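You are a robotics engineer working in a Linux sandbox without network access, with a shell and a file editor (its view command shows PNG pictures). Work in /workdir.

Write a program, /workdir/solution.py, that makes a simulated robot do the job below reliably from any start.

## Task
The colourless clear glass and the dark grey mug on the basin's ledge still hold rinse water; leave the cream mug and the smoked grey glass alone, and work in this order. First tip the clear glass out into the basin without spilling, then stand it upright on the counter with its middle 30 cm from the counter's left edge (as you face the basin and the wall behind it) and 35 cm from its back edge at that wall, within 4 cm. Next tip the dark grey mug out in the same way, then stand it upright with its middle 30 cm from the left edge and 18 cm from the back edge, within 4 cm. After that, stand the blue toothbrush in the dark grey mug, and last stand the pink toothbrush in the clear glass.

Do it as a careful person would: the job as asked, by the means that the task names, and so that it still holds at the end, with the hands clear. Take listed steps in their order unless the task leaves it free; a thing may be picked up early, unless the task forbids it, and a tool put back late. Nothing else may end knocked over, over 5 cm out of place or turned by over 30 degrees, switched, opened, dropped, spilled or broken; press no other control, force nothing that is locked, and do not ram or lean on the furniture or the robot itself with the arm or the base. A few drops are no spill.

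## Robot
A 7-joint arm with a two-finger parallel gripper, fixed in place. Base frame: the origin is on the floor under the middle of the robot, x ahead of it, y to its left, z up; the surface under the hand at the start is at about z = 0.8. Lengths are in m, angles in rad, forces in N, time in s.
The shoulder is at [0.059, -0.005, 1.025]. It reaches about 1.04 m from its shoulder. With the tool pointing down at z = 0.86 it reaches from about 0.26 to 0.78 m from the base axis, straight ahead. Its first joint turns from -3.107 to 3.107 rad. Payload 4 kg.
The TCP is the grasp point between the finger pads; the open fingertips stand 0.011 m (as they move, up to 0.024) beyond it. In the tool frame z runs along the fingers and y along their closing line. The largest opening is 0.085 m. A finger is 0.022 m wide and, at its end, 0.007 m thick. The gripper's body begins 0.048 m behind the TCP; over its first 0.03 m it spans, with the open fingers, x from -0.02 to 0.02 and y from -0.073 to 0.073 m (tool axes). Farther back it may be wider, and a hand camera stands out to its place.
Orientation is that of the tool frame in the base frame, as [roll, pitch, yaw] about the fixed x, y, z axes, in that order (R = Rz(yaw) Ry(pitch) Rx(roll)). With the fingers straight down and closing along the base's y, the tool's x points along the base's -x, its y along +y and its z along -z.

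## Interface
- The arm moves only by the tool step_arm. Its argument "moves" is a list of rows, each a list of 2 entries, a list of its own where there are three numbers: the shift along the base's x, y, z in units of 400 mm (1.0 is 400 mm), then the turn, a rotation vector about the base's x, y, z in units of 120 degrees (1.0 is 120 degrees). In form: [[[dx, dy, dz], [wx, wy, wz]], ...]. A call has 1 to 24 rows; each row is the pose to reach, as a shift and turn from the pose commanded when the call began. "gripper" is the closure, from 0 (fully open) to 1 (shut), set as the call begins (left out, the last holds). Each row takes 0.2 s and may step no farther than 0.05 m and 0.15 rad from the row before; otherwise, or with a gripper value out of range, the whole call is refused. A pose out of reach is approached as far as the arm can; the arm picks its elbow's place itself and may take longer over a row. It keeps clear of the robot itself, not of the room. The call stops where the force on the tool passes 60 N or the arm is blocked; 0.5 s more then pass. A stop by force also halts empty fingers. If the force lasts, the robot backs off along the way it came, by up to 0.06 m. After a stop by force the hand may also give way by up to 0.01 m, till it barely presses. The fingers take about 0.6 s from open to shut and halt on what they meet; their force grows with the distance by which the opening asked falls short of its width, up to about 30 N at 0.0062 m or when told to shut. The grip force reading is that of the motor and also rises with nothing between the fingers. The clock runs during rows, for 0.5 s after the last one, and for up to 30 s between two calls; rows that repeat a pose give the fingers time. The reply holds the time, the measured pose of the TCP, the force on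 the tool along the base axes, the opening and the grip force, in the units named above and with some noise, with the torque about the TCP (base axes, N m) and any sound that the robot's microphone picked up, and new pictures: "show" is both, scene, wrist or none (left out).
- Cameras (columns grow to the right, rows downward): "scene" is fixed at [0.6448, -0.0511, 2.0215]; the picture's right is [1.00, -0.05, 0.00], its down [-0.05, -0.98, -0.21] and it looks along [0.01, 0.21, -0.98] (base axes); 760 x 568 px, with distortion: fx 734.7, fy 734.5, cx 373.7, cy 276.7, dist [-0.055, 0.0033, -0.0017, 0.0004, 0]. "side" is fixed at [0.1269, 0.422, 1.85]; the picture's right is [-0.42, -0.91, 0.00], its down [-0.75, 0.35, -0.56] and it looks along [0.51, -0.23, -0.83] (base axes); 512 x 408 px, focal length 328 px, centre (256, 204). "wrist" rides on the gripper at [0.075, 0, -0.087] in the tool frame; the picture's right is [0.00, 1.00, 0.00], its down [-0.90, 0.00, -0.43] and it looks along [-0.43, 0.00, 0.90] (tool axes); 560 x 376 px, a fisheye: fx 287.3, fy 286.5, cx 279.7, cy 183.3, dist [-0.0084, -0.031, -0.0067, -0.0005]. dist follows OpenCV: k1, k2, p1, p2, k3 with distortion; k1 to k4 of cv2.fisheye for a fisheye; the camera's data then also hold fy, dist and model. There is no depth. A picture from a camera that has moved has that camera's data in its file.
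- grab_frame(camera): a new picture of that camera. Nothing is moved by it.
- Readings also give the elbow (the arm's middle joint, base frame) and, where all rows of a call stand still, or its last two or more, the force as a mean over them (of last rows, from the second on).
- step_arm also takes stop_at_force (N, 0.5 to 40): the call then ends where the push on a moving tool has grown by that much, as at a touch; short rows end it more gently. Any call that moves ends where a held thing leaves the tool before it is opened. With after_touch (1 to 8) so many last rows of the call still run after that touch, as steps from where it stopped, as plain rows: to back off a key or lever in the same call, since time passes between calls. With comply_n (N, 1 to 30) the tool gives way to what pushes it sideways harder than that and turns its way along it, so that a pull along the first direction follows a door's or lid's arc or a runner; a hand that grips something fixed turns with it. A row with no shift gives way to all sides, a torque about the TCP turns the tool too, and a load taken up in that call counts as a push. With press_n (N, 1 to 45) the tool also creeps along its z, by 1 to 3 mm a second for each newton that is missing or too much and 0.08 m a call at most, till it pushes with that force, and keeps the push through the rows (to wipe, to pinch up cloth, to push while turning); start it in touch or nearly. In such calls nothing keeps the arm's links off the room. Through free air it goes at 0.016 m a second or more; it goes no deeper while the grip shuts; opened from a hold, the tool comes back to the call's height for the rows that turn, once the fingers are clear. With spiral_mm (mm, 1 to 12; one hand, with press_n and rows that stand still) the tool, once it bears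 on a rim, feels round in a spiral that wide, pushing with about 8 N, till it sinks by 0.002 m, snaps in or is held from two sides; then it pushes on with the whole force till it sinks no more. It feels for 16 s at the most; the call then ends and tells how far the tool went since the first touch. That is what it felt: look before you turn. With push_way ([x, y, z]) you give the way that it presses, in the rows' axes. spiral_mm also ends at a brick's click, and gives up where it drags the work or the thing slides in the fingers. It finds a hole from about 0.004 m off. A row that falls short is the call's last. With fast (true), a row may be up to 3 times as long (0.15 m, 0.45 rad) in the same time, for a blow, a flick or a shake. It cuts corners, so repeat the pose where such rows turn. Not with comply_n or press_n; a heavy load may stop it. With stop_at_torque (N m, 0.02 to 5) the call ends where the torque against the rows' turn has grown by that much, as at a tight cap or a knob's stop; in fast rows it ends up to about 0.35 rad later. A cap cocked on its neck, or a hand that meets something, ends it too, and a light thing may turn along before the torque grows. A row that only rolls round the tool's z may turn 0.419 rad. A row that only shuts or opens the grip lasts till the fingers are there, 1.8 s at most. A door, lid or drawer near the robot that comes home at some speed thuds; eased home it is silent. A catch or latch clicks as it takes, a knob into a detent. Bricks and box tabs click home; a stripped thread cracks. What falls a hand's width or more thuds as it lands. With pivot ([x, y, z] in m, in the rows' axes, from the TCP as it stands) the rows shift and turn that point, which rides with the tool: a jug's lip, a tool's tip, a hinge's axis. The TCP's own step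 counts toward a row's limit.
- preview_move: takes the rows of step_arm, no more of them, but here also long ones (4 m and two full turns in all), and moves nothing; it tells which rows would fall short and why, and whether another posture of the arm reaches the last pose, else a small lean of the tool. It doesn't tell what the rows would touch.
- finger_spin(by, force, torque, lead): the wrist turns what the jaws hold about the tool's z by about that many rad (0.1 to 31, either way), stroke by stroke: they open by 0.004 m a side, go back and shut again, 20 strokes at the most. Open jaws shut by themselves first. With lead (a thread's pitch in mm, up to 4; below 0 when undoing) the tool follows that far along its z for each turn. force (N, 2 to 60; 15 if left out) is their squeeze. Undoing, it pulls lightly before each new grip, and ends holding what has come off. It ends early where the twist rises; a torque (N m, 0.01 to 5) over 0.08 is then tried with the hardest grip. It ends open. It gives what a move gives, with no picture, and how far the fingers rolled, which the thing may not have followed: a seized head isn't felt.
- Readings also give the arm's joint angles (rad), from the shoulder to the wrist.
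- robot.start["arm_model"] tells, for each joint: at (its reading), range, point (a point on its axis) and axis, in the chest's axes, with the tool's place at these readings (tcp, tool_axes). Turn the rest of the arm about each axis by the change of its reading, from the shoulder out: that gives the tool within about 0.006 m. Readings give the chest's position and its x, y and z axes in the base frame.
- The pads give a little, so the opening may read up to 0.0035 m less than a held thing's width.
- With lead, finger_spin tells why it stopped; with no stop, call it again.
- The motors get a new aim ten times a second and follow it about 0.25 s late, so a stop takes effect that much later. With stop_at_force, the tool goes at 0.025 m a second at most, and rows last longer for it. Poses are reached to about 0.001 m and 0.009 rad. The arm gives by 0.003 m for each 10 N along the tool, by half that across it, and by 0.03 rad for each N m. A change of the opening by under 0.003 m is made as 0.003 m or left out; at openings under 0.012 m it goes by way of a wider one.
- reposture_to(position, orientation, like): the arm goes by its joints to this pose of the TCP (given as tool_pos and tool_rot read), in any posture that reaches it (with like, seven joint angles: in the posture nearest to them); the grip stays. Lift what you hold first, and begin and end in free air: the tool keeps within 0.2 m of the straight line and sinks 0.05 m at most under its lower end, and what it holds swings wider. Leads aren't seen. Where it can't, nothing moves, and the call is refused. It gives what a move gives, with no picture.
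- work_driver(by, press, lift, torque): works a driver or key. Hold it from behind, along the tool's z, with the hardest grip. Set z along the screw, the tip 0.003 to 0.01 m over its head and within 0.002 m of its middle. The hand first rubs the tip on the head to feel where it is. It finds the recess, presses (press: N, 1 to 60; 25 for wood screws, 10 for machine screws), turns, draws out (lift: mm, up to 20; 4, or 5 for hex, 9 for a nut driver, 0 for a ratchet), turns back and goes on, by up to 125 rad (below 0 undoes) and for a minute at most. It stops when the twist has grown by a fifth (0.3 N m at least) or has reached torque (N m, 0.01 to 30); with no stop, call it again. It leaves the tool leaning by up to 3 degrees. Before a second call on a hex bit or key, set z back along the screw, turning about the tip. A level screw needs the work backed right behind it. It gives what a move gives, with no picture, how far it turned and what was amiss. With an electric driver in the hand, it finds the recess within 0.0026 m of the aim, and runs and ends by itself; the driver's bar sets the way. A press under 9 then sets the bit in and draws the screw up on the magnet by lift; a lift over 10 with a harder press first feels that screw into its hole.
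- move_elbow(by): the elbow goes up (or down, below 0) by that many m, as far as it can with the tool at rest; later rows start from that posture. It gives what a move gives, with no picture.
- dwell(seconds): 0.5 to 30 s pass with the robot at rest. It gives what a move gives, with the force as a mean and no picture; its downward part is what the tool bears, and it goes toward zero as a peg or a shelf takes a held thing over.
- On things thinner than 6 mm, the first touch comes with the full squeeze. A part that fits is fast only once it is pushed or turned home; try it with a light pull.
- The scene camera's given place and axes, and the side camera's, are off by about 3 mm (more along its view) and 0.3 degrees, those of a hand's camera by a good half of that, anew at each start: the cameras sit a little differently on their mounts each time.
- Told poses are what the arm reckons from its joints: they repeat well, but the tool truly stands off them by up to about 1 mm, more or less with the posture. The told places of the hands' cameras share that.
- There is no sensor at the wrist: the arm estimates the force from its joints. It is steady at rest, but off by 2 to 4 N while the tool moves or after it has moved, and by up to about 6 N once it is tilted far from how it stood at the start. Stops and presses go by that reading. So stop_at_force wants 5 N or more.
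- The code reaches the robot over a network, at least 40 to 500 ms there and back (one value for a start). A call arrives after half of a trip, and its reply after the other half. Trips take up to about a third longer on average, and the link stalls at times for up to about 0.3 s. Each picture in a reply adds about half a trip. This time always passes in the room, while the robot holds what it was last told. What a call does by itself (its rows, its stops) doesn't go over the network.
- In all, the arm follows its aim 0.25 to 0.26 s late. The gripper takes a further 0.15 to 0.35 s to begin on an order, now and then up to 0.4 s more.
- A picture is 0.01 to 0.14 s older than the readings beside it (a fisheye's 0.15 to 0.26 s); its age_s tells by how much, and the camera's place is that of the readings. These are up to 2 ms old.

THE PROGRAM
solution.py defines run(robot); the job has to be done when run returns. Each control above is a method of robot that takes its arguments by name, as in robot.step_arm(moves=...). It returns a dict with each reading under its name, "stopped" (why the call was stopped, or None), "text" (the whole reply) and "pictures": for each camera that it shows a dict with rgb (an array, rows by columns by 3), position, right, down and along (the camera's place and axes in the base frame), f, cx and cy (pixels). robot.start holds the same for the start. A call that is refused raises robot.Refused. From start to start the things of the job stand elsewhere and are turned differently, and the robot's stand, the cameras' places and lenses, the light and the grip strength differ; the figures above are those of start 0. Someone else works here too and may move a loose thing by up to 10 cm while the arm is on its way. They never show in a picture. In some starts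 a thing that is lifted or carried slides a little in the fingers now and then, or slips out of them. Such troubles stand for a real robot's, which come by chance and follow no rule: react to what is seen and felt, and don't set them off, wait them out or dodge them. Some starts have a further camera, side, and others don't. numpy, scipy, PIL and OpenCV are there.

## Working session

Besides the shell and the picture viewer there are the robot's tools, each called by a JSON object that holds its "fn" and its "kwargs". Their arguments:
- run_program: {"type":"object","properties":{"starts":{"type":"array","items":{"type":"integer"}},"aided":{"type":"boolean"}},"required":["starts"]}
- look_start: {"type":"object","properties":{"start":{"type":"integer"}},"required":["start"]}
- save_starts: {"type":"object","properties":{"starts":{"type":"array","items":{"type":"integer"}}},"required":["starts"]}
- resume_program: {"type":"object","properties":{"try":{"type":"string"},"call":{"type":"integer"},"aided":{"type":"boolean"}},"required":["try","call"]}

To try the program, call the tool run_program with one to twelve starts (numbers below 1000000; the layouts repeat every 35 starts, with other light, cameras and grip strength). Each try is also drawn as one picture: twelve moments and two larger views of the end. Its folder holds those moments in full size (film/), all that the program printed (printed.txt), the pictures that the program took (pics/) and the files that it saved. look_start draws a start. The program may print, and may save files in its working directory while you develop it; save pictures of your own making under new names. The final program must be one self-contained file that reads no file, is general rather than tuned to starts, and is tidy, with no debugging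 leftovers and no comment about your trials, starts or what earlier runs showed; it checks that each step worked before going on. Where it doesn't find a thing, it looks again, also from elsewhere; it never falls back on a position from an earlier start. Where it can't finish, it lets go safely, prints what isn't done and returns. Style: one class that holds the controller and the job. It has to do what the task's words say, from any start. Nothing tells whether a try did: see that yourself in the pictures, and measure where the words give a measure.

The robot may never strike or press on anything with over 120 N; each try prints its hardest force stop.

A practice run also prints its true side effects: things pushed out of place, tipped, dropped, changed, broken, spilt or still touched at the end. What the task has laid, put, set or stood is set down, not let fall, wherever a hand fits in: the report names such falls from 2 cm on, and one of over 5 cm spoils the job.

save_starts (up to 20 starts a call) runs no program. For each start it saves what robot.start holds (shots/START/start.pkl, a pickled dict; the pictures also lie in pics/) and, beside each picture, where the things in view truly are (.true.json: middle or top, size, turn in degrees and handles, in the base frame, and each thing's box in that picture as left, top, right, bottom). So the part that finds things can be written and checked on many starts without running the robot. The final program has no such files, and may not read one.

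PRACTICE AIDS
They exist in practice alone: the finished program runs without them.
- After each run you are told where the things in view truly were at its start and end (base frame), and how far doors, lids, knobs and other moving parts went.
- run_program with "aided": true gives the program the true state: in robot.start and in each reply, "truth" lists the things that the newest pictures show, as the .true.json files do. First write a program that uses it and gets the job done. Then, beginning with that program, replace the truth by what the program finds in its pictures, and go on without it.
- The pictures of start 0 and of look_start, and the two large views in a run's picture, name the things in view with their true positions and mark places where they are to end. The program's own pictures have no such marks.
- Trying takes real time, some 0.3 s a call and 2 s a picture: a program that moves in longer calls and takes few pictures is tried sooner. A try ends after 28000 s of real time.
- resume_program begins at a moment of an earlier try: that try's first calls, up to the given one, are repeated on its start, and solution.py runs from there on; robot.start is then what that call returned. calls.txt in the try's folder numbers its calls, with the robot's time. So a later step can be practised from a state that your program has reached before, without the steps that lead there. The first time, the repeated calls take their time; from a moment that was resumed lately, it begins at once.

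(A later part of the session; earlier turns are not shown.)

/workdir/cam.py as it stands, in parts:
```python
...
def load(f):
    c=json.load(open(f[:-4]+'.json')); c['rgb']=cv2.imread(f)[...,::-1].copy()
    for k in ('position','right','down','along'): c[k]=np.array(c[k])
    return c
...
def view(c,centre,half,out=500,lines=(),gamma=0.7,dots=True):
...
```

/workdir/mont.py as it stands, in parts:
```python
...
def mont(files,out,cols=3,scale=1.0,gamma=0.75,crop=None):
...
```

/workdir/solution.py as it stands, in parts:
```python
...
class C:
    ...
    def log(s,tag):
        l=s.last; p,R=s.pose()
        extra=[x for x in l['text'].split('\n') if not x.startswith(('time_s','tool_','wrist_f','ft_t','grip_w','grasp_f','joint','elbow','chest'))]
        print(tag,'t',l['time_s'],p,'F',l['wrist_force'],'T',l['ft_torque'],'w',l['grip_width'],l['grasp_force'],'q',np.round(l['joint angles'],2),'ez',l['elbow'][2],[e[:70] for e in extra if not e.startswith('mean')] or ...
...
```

View /workdir/v/a.png

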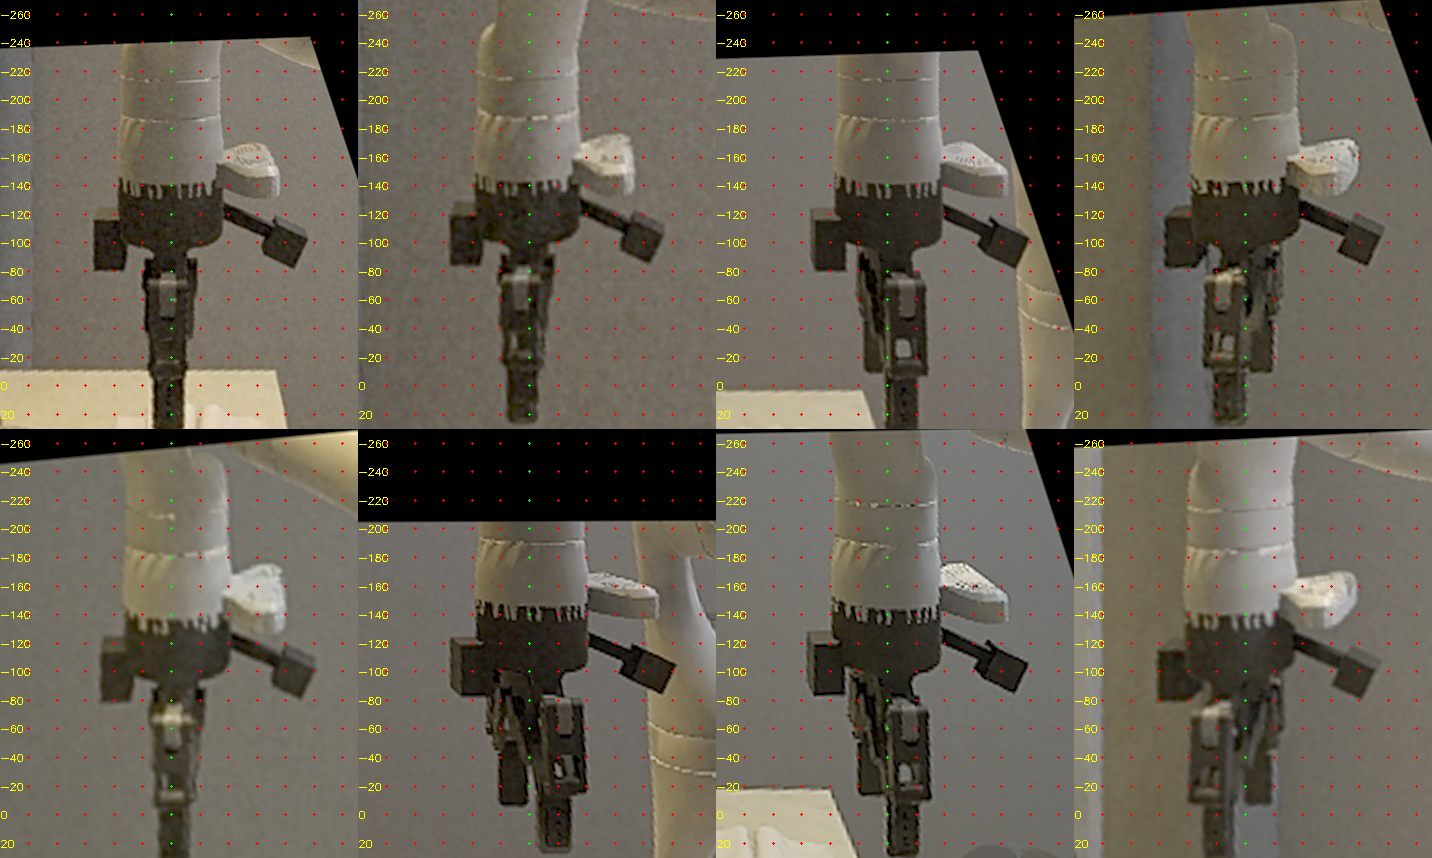

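```bash
cd /workdir
python3 - <<'E'
from cam import *; from mont import mont
import glob
T=[]
def maps(c,centre,half):
    g=np.log(c['rgb'].astype(np.float32)+8); L=g.mean(2)
    s=cv2.GaussianBlur(L,(0,0),1.0); gx=cv2.Sobel(s,-1,1,0,scale=1/8); gy=cv2.Sobel(s,-1,0,1,scale=1/8)
    m=np.tanh(np.hypot(gx,gy)/0.025)*255
    c2=dict(c); c2['rgb']=np.dstack([m]*3).astype(np.uint8)
    return view(c,centre,half,260,(),0.8),view(c2,centre,half,260,(),1)
A=[];B=[]
for r,ctr in (('005_start0',(0.922,0.166)),('006_start2',(0.937,0.163)),('006_start4',(0.937,0.063)),('006_start5',(0.948,0.107)),('006_start8',(0.938,0.115)),('006_start10',(0.989,-0.247))):
    F=sorted(glob.glob(f'runs/{r}/pics/*wrist.png')); a,b=maps(load(F[1]),np.array([*ctr,0.965]),0.075); A.append(a);B.append(b)
C=[];D=[]
for r,ctr in (('005_start0',(0.655,0.31)),('006_start2',(0.65,0.36)),('006_start4',(0.648,0.261)),('006_start5',(0.649,0.26)),('006_start8',(0.646,0.263)),('006_start10',(0.699,-0.088))):
    F=sorted(glob.glob(f'runs/{r}/pics/*wrist.png')); a,b=maps(load(F[8]),np.array([*ctr,0.843]),0.075); C.append(a);D.append(b)
mont(A+B+C+D,'v/a.png',6,1,1)
E
```

```text
(no output)
```

View /workdir/v/a.png

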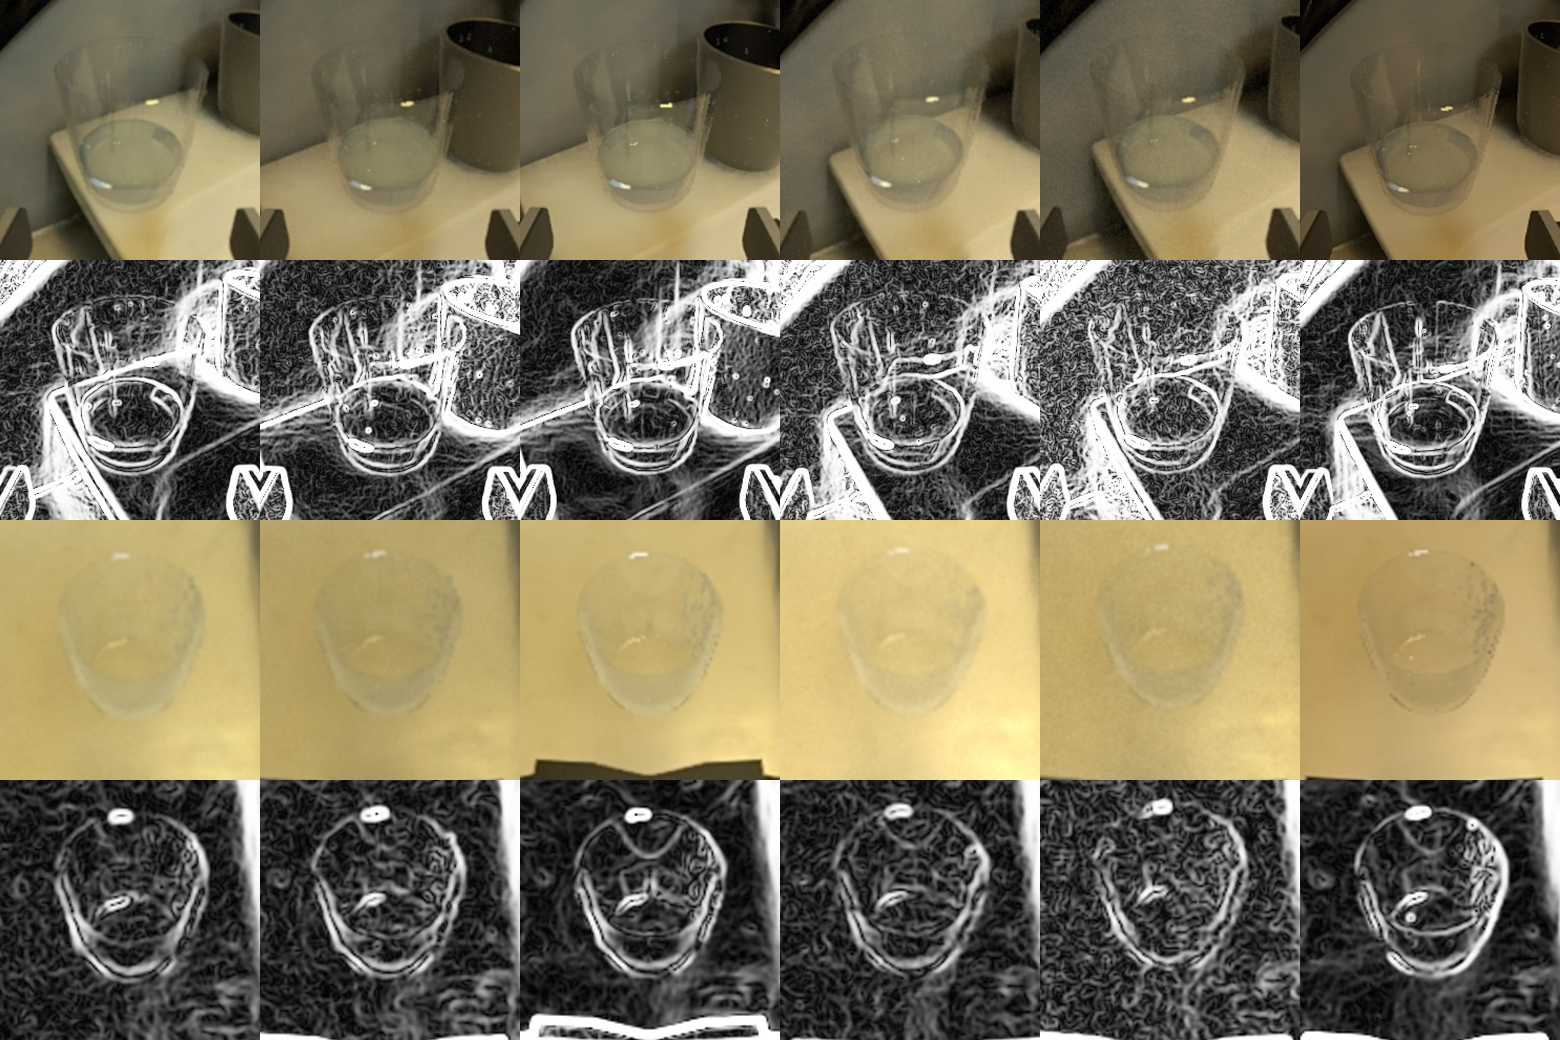

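```bash
cd /workdir; ls; ls runs; cat cam.py; cat kin.py
```

```text
cam.py
exp1.py
exp2.py
explib.py
kin.py
lg.sh
mont.py
pics
runs
shots
solution.py
start0
v
003_start0
004_start0
005_start0
006_start10
006_start16
006_start2
006_start4
006_start5
006_start8
import numpy as np, cv2
def project(c, P):
    P=np.asarray(P,float); d=P-np.asarray(c['position'])
    x=d@np.asarray(c['right']); y=d@np.asarray(c['down']); z=d@np.asarray(c['along'])
    k=c.get('dist'); fy=c.get('fy',c['f'])
    if c.get('model')=='fisheye':
        r=np.hypot(x,y); t=np.arctan2(r,z); t2=t*t
        td=t*(1+t2*(k[0]+t2*(k[1]+t2*(k[2]+t2*k[3]))))
        s=td/np.maximum(r,1e-9); u,v=x*s,y*s
    else:
        u,v=x/z,y/z
        if k is not None:
            r2=u*u+v*v; g=1+r2*(k[0]+r2*(k[1]+r2*k[4]))
            u,v=u*g+2*k[2]*u*v+k[3]*(r2+2*u*u), v*g+k[2]*(r2+2*v*v)+2*k[3]*u*v
    return np.stack([c['cx']+c['f']*u,c['cy']+fy*v],-1)
import json
def load(f):
    c=json.load(open(f[:-4]+'.json')); c['rgb']=cv2.imread(f)[...,::-1].copy()
    for k in ('position','right','down','along'): c[k]=np.array(c[k])
    return c
def ray(c,uv):
    uv=np.asarray(uv,float).reshape(-1,1,2)
    K=np.array([[c['f'],0,c['cx']],[0,c.get('fy',c['f']),c['cy']],[0,0,1]])
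    if c.get('model')=='fisheye': n=cv2.fisheye.undistortPoints(uv,K,np.array(c['dist'],float))
    else: n=cv2.undistortPoints(uv,K,np.array(c.get('dist',[0,0,0,0,0]),float))
    n=n.reshape(-1,2); d=n[:,:1]*c['right']+n[:,1:]*c['down']+c['along']
    return d/np.linalg.norm(d,axis=1)[:,None]
def tri(obs):
    A=np.zeros((3,3)); b=np.zeros(3)
    for c,uv in obs:
        d=ray(c,uv)[0]; M=np.eye(3)-np.outer(d,d); A+=M; b+=M@c['position']
    p=np.linalg.solve(A,b)
    return p,[np.round(project(c,p)-uv,1) for c,uv in obs]
def circle(x,y,z,r,n=48):
    a=np.linspace(0,2*np.pi,n+1); return np.c_[x+r*np.cos(a),y+r*np.sin(a),z+0*a]
def view(c,centre,half,out=500,lines=(),gamma=0.7,dots=True):
    "zoomed crop around a 3D point, with 3D polylines"
    uv=project(c,centre); hp=half*c['f']/np.linalg.norm(centre-c['position']); s=out/2/hp
    M=np.array([[s,0,out/2-s*uv[0]],[0,s,out/2-s*uv[1]]])
    im=cv2.warpAffine(c['rgb'],M,(out,out),flags=cv2.INTER_CUBIC)
    im=(255*(im/255.)**gamma).astype(np.uint8)[...,::-1].copy()
    for L in lines:
        q=project(c,L)*s+M[:,2]
        for p in q:
            if np.isfinite(p).all() and np.abs(p).max()<1e4: cv2.circle(im,(int(round(p[0])),int(round(p[1]))),1,(0,0,255),-1)
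    return im
import numpy as np, pickle
from scipy.spatial.transform import Rotation as Ro
class Arm:
    def __init__(s, start):
        m=start['arm_model']; s.q0=np.array(m['at']); s.rng=np.array(m['range'])
        c=np.array(start['chest position'])
        s.pt=np.array(m['point'])+c; s.ax=np.array(m['axis']); s.ax/=np.linalg.norm(s.ax,axis=1)[:,None]
        s.tcp=np.array(m['tcp'])+c; s.R0=np.array(m['tool_axes']).T
    def fk(s,q):
        R=np.eye(3); t=np.zeros(3); P=[];A=[]
        for i in range(7):
            P.append(R@s.pt[i]+t); A.append(R@s.ax[i])
            Ri=Ro.from_rotvec(s.ax[i]*(q[i]-s.q0[i])).as_matrix()
            t=t+R@(s.pt[i]-Ri@s.pt[i]); R=R@Ri
        return R@s.tcp+t, R@s.R0, np.array(P), np.array(A)
    def ik(s,p,R,q,it=100):
        q=np.array(q,float)
        for _ in range(it):
            p0,R0,P,A=s.fk(q)
            e=np.r_[p-p0,0.3*Ro.from_matrix(R@R0.T).as_rotvec()]
            if np.linalg.norm(e)<1e-4: break
            J=np.vstack([np.cross(A,p0-P).T,0.3*A.T])
            dq=J.T@np.linalg.solve(J@J.T+1e-4*np.eye(6),e)
            dq*=min(1,0.3/np.abs(dq).max())
            q=np.clip(q+dq,s.rng[:,0],s.rng[:,1])
        return q,np.linalg.norm(e)
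def att(head,pitch,roll=0):
    h,p=np.radians(head),np.radians(pitch)
    z=np.array([np.cos(h)*np.cos(p),np.sin(h)*np.cos(p),-np.sin(p)])
    x=np.array([np.cos(h)*np.sin(p),np.sin(h)*np.sin(p),np.cos(p)])
    return np.c_[x,np.cross(z,x),z]@Ro.from_rotvec([0,0,np.radians(roll)]).as_matrix()
```

```bash
cd /workdir; cat explib.py; cat exp2.py; cat mont.py; cat lg.sh
```

```text
import numpy as np
from scipy.spatial.transform import Rotation as Ro
np.set_printoptions(precision=4,suppress=True,linewidth=220)
def att(head,pitch,roll=0):
    h,p=np.radians(head),np.radians(pitch)
    z=np.array([np.cos(h)*np.cos(p),np.sin(h)*np.cos(p),-np.sin(p)])
    x=np.array([np.cos(h)*np.sin(p),np.sin(h)*np.sin(p),np.cos(p)])
    return np.c_[x,np.cross(z,x),z]@Ro.from_rotvec([0,0,np.radians(roll)]).as_matrix()
def tip(w): return 0.011+np.sqrt(0.0575**2-(0.037-(0.0854-w)/2)**2)-0.044
LOG=open('log.txt','w')
def print(*a):
    LOG.write(' '.join(str(x) for x in a)+'\n'); LOG.flush()
class C:
    def __init__(s,r):
        s.r=r; s.last=r.start; s.T=r.start['truth']
        b=s.get('basin')[0]; s.yaw=b['yaw']+90
        s.V=Ro.from_euler('z',s.yaw,degrees=True).as_matrix()
        s.O=np.array([b['centre'][0],b['centre'][1],0])+s.V@[0.219,0.67,0]
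        s.az=np.radians(s.yaw) if abs(s.yaw)<180 else np.radians(s.yaw-360)
    def get(s,n): return [t for t in s.T if t['name']==n]
    def toV(s,p): return s.V.T@(np.array(p)-s.O)
    def pose(s): return s.toV(s.last['tool_pos']),s.V.T@Ro.from_euler('xyz',s.last['tool_rot']).as_matrix()
    def log(s,tag):
        l=s.last; p,R=s.pose()
        extra=[x for x in l['text'].split('\n') if not x.startswith(('time_s','tool_','wrist_f','ft_t','grip_w','grasp_f','joint','elbow','chest'))]
        print(tag,'t',l['time_s'],p,'F',l['wrist_force'],'T',l['ft_torque'],'w',l['grip_width'],l['grasp_force'],'q',np.round(l['joint angles'],2),'ez',l['elbow'][2],[e[:70] for e in extra if not e.startswith('mean')] or '')
    def path(s,poses,tag='',**k):
        for i in range(0,len(poses),24):
            p0,R0=s.pose()
            rows=[[list(s.V@(p-p0)/0.4),list(s.V@Ro.from_matrix(R@R0.T).as_rotvec()/np.radians(120))] for p,R in poses[i:i+24]]
            s.last=s.r.step_arm(moves=rows,**k); s.log(tag)
            if s.last['stopped']: break
    def go(s,p,R=None,tag='',v=0.025,w=0.1,**k):
        p0,R0=s.pose(); R=R0 if R is None else R
        d=np.array(p)-p0; r=Ro.from_matrix(R@R0.T).as_rotvec()
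        n=int(max(np.linalg.norm(d)/v,np.linalg.norm(r)/w))+1
        s.path([(p0+d*i/n,Ro.from_rotvec(r*i/n).as_matrix()@R0) for i in range(1,n+1)],tag,**k)
    def grip(s,w,n=1):
        s.last=s.r.step_arm(moves=[[[0,0,0],[0,0,0]]]*n,gripper=float(np.clip(1-w/0.085,0,1))); s.log('grip %.3f'%w)
    def post(s,p,R,like):
        like=list(like); like[0]+=s.az
        s.last=s.r.reposture_to(position=list(s.O+s.V@p),orientation=list(Ro.from_matrix(s.V@R).as_euler('xyz')),like=like); s.log('post')
    def look(s,cams=('wrist',),name=None):
        for cam in cams:
            r=s.r.grab_frame(camera=cam); s.T=r.get('truth',[])
        if name:
            p,R=s.pose()
            for t in s.get(name):
                c=s.toV(t['centre'])
                if np.linalg.norm(c-p)>0.2: continue
                print('   ',name,c,'tool',R.T@(c-p),{k:t[k] for k in ('yaw','tilt','foot_top_z')},{k:v for k,v in t.items() if k not in ('yaw','tilt','foot_top_z','name','centre','size','box')})
        return r
def run(robot):
    c=C(robot); T0=c.T
    g=c.toV(c.get('clear glass')[0]['centre'])
    az=np.degrees(np.arctan2(*(c.V.T@c.O+[-0.07,-0.55,0])[[1,0]]))
    R=att(-30,20); f=R[:,2]*[1,1,0]; f/=np.linalg.norm(f)
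    P=np.array([g[0],g[1],0.968])
    c.post(P-0.2*f+[0,0,0.1],R,[0.3,0.7,0,1.7,-0.8,-0.7,0.5])
    c.go(P-0.08*f+[0,0,0.005],R,'pre'); c.look(name='clear glass')
    g=c.toV(c.get('clear glass')[0]['centre']); P=np.array([g[0],g[1],0.968])-0.003*f-0.003*R[:,1]
    c.go(P-0.06*f,R,'pre')
    c.go(P,R,'in',v=0.012)
    c.grip(0); c.look(name='clear glass')
    p0,Rg=c.pose(); g=c.toV(c.get('clear glass')[0]['centre']); top=Rg.T@(np.array([g[0],g[1],1.007])-p0)
    c.go(P+[-0.005,0.005,0.02],R,'lift',v=0.01); c.look(name='clear glass')
    def pourpath(head,p0,p1,roll,z0,z1):
        out=[]
        for t in np.linspace(0,1,23):
            Rr=att(head,p0+(p1-p0)*t,roll*t)
            mouth=np.array([-0.27,-0.57,z0+(z1-z0)*t])
            out.append((mouth-Rr@top,Rr))
        return out
    pp=pourpath(0,20,20,130,1.03,0.98)
    c.go(*pp[0],'over',v=0.02); c.look(name='clear glass')
    c.path(pp[1:],'pour')
    c.last=robot.dwell(seconds=1.5); c.look(name='clear glass')
    c.path(pp[::-1][1:],'back'); c.look(name='clear glass')
    R=att(0,20); P=np.array([-0.35,-0.31,0.885])-R@top
    c.go(P+[0,0,0.15],R,'across'); c.go(P+[0,0,0.015],R,'down'); c.look(name='clear glass')
    c.go(P-[0,0,0.01],R,'touch',v=0.004,stop_at_force=6)
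    c.grip(0.085); p,_=c.pose(); c.go(p+[-0.06,0,0.02],R,'out',v=0.015); c.go(p+[-0.08,0,0.2],R,'up'); c.look(name='clear glass')
    G=c.toV(c.get('clear glass')[0]['centre'])
    # mug
    def mug(near):
        m=min(c.get('mug'),key=lambda t:np.linalg.norm(c.toV(t['centre'])[:2]-near))
        a=np.radians(m['yaw']); return c.toV(np.array(m['centre'])-0.019*np.array([np.cos(a),np.sin(a),0]))
    R=att(-22,20); f=R[:,2]*[1,1,0]; f/=np.linalg.norm(f)
    c.go(np.array([-0.07,-0.595,0.98])-0.14*f,R,'pre'); c.look()
    m=mug([-0.06,-0.6]); P=np.array([m[0],m[1],0.944])-0.003*f
    c.go(P-0.06*f,R,'pre'); c.look(('wrist','side'),name='mug')
    c.go(P,R,'in',v=0.008,stop_at_force=8); c.look(name='mug')
    c.grip(0); c.look(name='mug'); m=mug([-0.06,-0.6])
    p0,Rg=c.pose(); top=Rg.T@(np.array([m[0],m[1],1.009])-p0)
    c.go(P+[-0.003,0.004,0.012],R,'lift',v=0.005); c.look(name='mug')
    c.go(P+[-0.02,0.025,0.02],R,'lift',v=0.01)
    pp=pourpath(0,20,20,130,1.04,0.98)
    c.go(*pp[0],'over',v=0.02); c.look(name='mug')
    c.path(pp[1:],'pour')
    c.last=robot.dwell(seconds=1.5); c.look(name='mug')
    c.path(pp[::-1][1:],'back'); c.look(name='mug')
    R=att(-27,20); P=np.array([-0.18,-0.29,0.887])-R@top;  f=R[:,2]*[1,1,0]; f/=np.linalg.norm(f)
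    c.go(P+[0,0,0.16],R,'across'); c.go(P+[0,0,0.018],R,'down'); c.look(name='mug')
    c.go(P-[0,0,0.01],R,'touch',v=0.004,stop_at_force=6); c.look(('wrist','side'),name='mug')
    c.grip(0.085); p,_=c.pose(); c.go(p-0.028*f+[0,0,0.012],R,'out',v=0.015); c.go(p-0.045*f+[0,0,0.08]-0.008*R[:,1],R,'up'); c.go(p-0.08*f+[0,0,0.2],R,'up'); c.look()
    M=mug([-0.18,-0.3]); print('placed',G,M)
    B=[t for t in T0 if t['name']=='toothbrush']
    for b,cup in zip(B,(M,G)):
        mid=c.toV(b['centre']); yaw=b['yaw']-c.yaw
        R=att(yaw,90); d=R[:,0]
        c.post(mid*[1,1,0]+[0,0,1.0],R,[0.5,0.5,0,1.7,0,0.9,np.radians((30-yaw+180)%360-180)])
        c.go(mid*[1,1,0]+[0,0,0.9],R,'look',gripper=1-0.085/0.085); c.look(name='toothbrush')
        b=min(c.get('toothbrush'),key=lambda t:np.linalg.norm(c.toV(t['centre'])-mid)); mid=c.toV(b['centre']); yaw=b['yaw']-c.yaw; R=att(yaw,90); d=R[:,0]
        P=(mid+0.032*d)*[1,1,0]+[0,0,0.8+0.0242+0.0005]
        c.go(P+[0,0,0.02],R,'pre',gripper=1-0.03/0.085); c.look()
        c.go(P,R,'down',v=0.005,stop_at_force=6); c.grip(0); c.look(name='toothbrush')
        c.go(P+[0,0,0.03],R,'lift',v=0.01); c.look(name='toothbrush'); c.go(P+[0,0,0.2],R,'lift')
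        R=att(15,30); f=R[:,2]*[1,1,0]; f/=np.linalg.norm(f)
        foot=np.array([cup[0],cup[1],0.815])-0.018*f
        P=foot+0.127*R[:,0]-0.02*R[:,2]
        c.post(P+[-0.05,0,0.2],R,[0.5,0.8,0,1.5,0,-0.3,0]); c.look(name='toothbrush')
        c.go(P+0.1*R[:,0]+[0,0,0.01]-0.02*f,R,'above'); c.look(('wrist','side','scene'),name='toothbrush')
        c.go(P,R,'in',v=0.01,stop_at_force=6); c.look(('wrist','side'),name='toothbrush')
        c.grip(0.03); c.look(name='toothbrush')
        c.go(P-0.05*R[:,2],R,'out'); c.go(P-0.1*R[:,2]+[0,0,0.1],R,'out'); c.look(('wrist','side'),name='toothbrush')
import sys,cv2,numpy as np
def mont(files,out,cols=3,scale=1.0,gamma=0.75,crop=None):
    T=[]
    for f in files:
        im=cv2.imread(f) if isinstance(f,str) else f
        if crop: im=im[crop[1]:crop[3],crop[0]:crop[2]]
        im=cv2.resize(im,None,fx=scale,fy=scale,interpolation=cv2.INTER_CUBIC if scale>1 else cv2.INTER_AREA)
        im=(255*(im/255.)**gamma).astype(np.uint8)
        if isinstance(f,str): cv2.putText(im,f.split('/')[-1][:-4],(3,14),0,0.45,(0,0,255))
        T.append(im)
    h=max(t.shape[0] for t in T); w=max(t.shape[1] for t in T)
    M=np.zeros((h*((len(T)+cols-1)//cols),w*min(cols,len(T)),3),np.uint8)
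    for i,t in enumerate(T): M[i//cols*h:i//cols*h+t.shape[0],i%cols*w:i%cols*w+t.shape[1]]=t
    cv2.imwrite(out,M)
if __name__=='__main__':
    mont(sys.argv[3:],'v/a.png',int(sys.argv[1]),float(sys.argv[2]))
#!/bin/bash
# compact view of an experiment log
sed -E "s/ T \[[^]]*\]//; s/ q \[[^]]*\]//; s/ ez [0-9.]+//; s/'foot_top_z'/fz/; s/'//g; s/\{\}//; s/ +/ /g; s/\{handles.*//" "$1"
```

```bash
cd /workdir; python3 mont.py 2 1.0 shots/0/pics/*scene.png shots/17/pics/*scene.png shots/16/pics/*scene.png shots/3/pics/*scene.png; ls shots/0/pics; cat shots/0/pics/*scene.true.json | head -c 2500; ls runs/006_start5/pics | head -100
```

```text
000_scene.json
000_scene.png
000_scene.true.json
000_side.json
000_side.png
000_side.true.json
000_wrist.json
000_wrist.png
000_wrist.true.json
{"time_s": 0.0, "things": [{"name": "clear glass", "centre": [0.922, 0.166, 0.965], "size": [0.076, 0.074, 0.085], "yaw": -179.0, "tilt": 0, "foot_top_z": [0.922, 1.007], "box": [532, 240, 592, 298]}, {"name": "basin", "centre": [0.781, -0.05, 0.861], "size": [0.5, 0.434, 0.122], "yaw": -90.0, "tilt": 0, "foot_top_z": [0.8, 0.922], "box": [317, 255, 629, 575]}, {"name": "left counter top", "top": [0.73, 0.36, 0.8], "size": [0.28, 0.44], "yaw": -90.0}, {"name": "mug", "centre": [0.947, 0.013, 0.966], "size": [0.128, 0.09, 0.087], "yaw": -40.0, "tilt": 0, "foot_top_z": [0.922, 1.009], "box": [543, 332, 627, 402]}, {"name": "toothbrush", "centre": [0.501, 0.374, 0.808], "size": [0.19, 0.015, 0.017], "yaw": 89.0, "tilt": 0, "foot_top_z": [0.8, 0.817], "handles": [[0.501, 0.336, 0.804]], "box": [278, 136, 287, 241]}, {"name": "toothbrush", "centre": [0.372, 0.388, 0.808], "size": [0.19, 0.015, 0.017], "yaw": 30.0, "tilt": 0, "foot_top_z": [0.8, 0.817], "handles": [[0.339, 0.369, 0.804]], "box":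 [161, 153, 256, 215]}, {"name": "towel", "centre": [0.322, -0.35, 0.81], "corners": [[0.431, -0.166, 0.804], [0.232, -0.162, 0.808], [0.192, -0.523, 0.809], [0.432, -0.531, 0.805]], "top_z": 0.829, "own_corners": [[0.232, -0.162, 0.808], [0.192, -0.523, 0.809], [0.432, -0.531, 0.805], [0.431, -0.166, 0.804]], "lies_open": 0.46, "box": [118, 512, 251, 575]}]}000_scene.json
000_scene.png
000_side.json
000_side.png
000_wrist.json
000_wrist.png
004_wrist.json
004_wrist.png
009_wrist.json
009_wrist.png
011_wrist.json
011_wrist.png
013_wrist.json
013_wrist.png
017_wrist.json
017_wrist.png
020_wrist.json
020_wrist.png
023_wrist.json
023_wrist.png
029_wrist.json
029_wrist.png
032_wrist.json
032_wrist.png
034_wrist.json
034_wrist.png
035_side.json
035_side.png
037_wrist.json
037_wrist.png
040_wrist.json
040_wrist.png
042_wrist.json
042_wrist.png
046_wrist.json
046_wrist.png
050_wrist.json
050_wrist.png
053_wrist.json
053_wrist.png
056_wrist.json
056_wrist.png
059_wrist.json
059_wrist.png
060_side.json
060_side.png
066_wrist.json
066_wrist.png
070_wrist.json
070_wrist.png
072_wrist.json
072_wrist.png
076_wrist.json
076_wrist.png
078_wrist.json
078_wrist.png
082_wrist.json
082_wrist.png
084_wrist.json
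084_wrist.png
085_side.json
085_side.png
086_scene.json
086_scene.png
088_wrist.json
088_wrist.png
089_side.json
089_side.png
092_wrist.json
092_wrist.png
095_wrist.json
095_wrist.png
096_side.json
096_side.png
100_wrist.json
100_wrist.png
102_wrist.json
102_wrist.png
105_wrist.json
105_wrist.png
108_wrist.json
108_wrist.png
112_wrist.json
112_wrist.png
114_wrist.json
114_wrist.png
115_side.json
115_side.png
116_scene.json
116_scene.png
118_wrist.json
118_wrist.png
119_side.json
119_side.png
121_wrist.json
121_wrist.png
125_wrist.json
125_wrist.png
126_side.json
126_side.png
```

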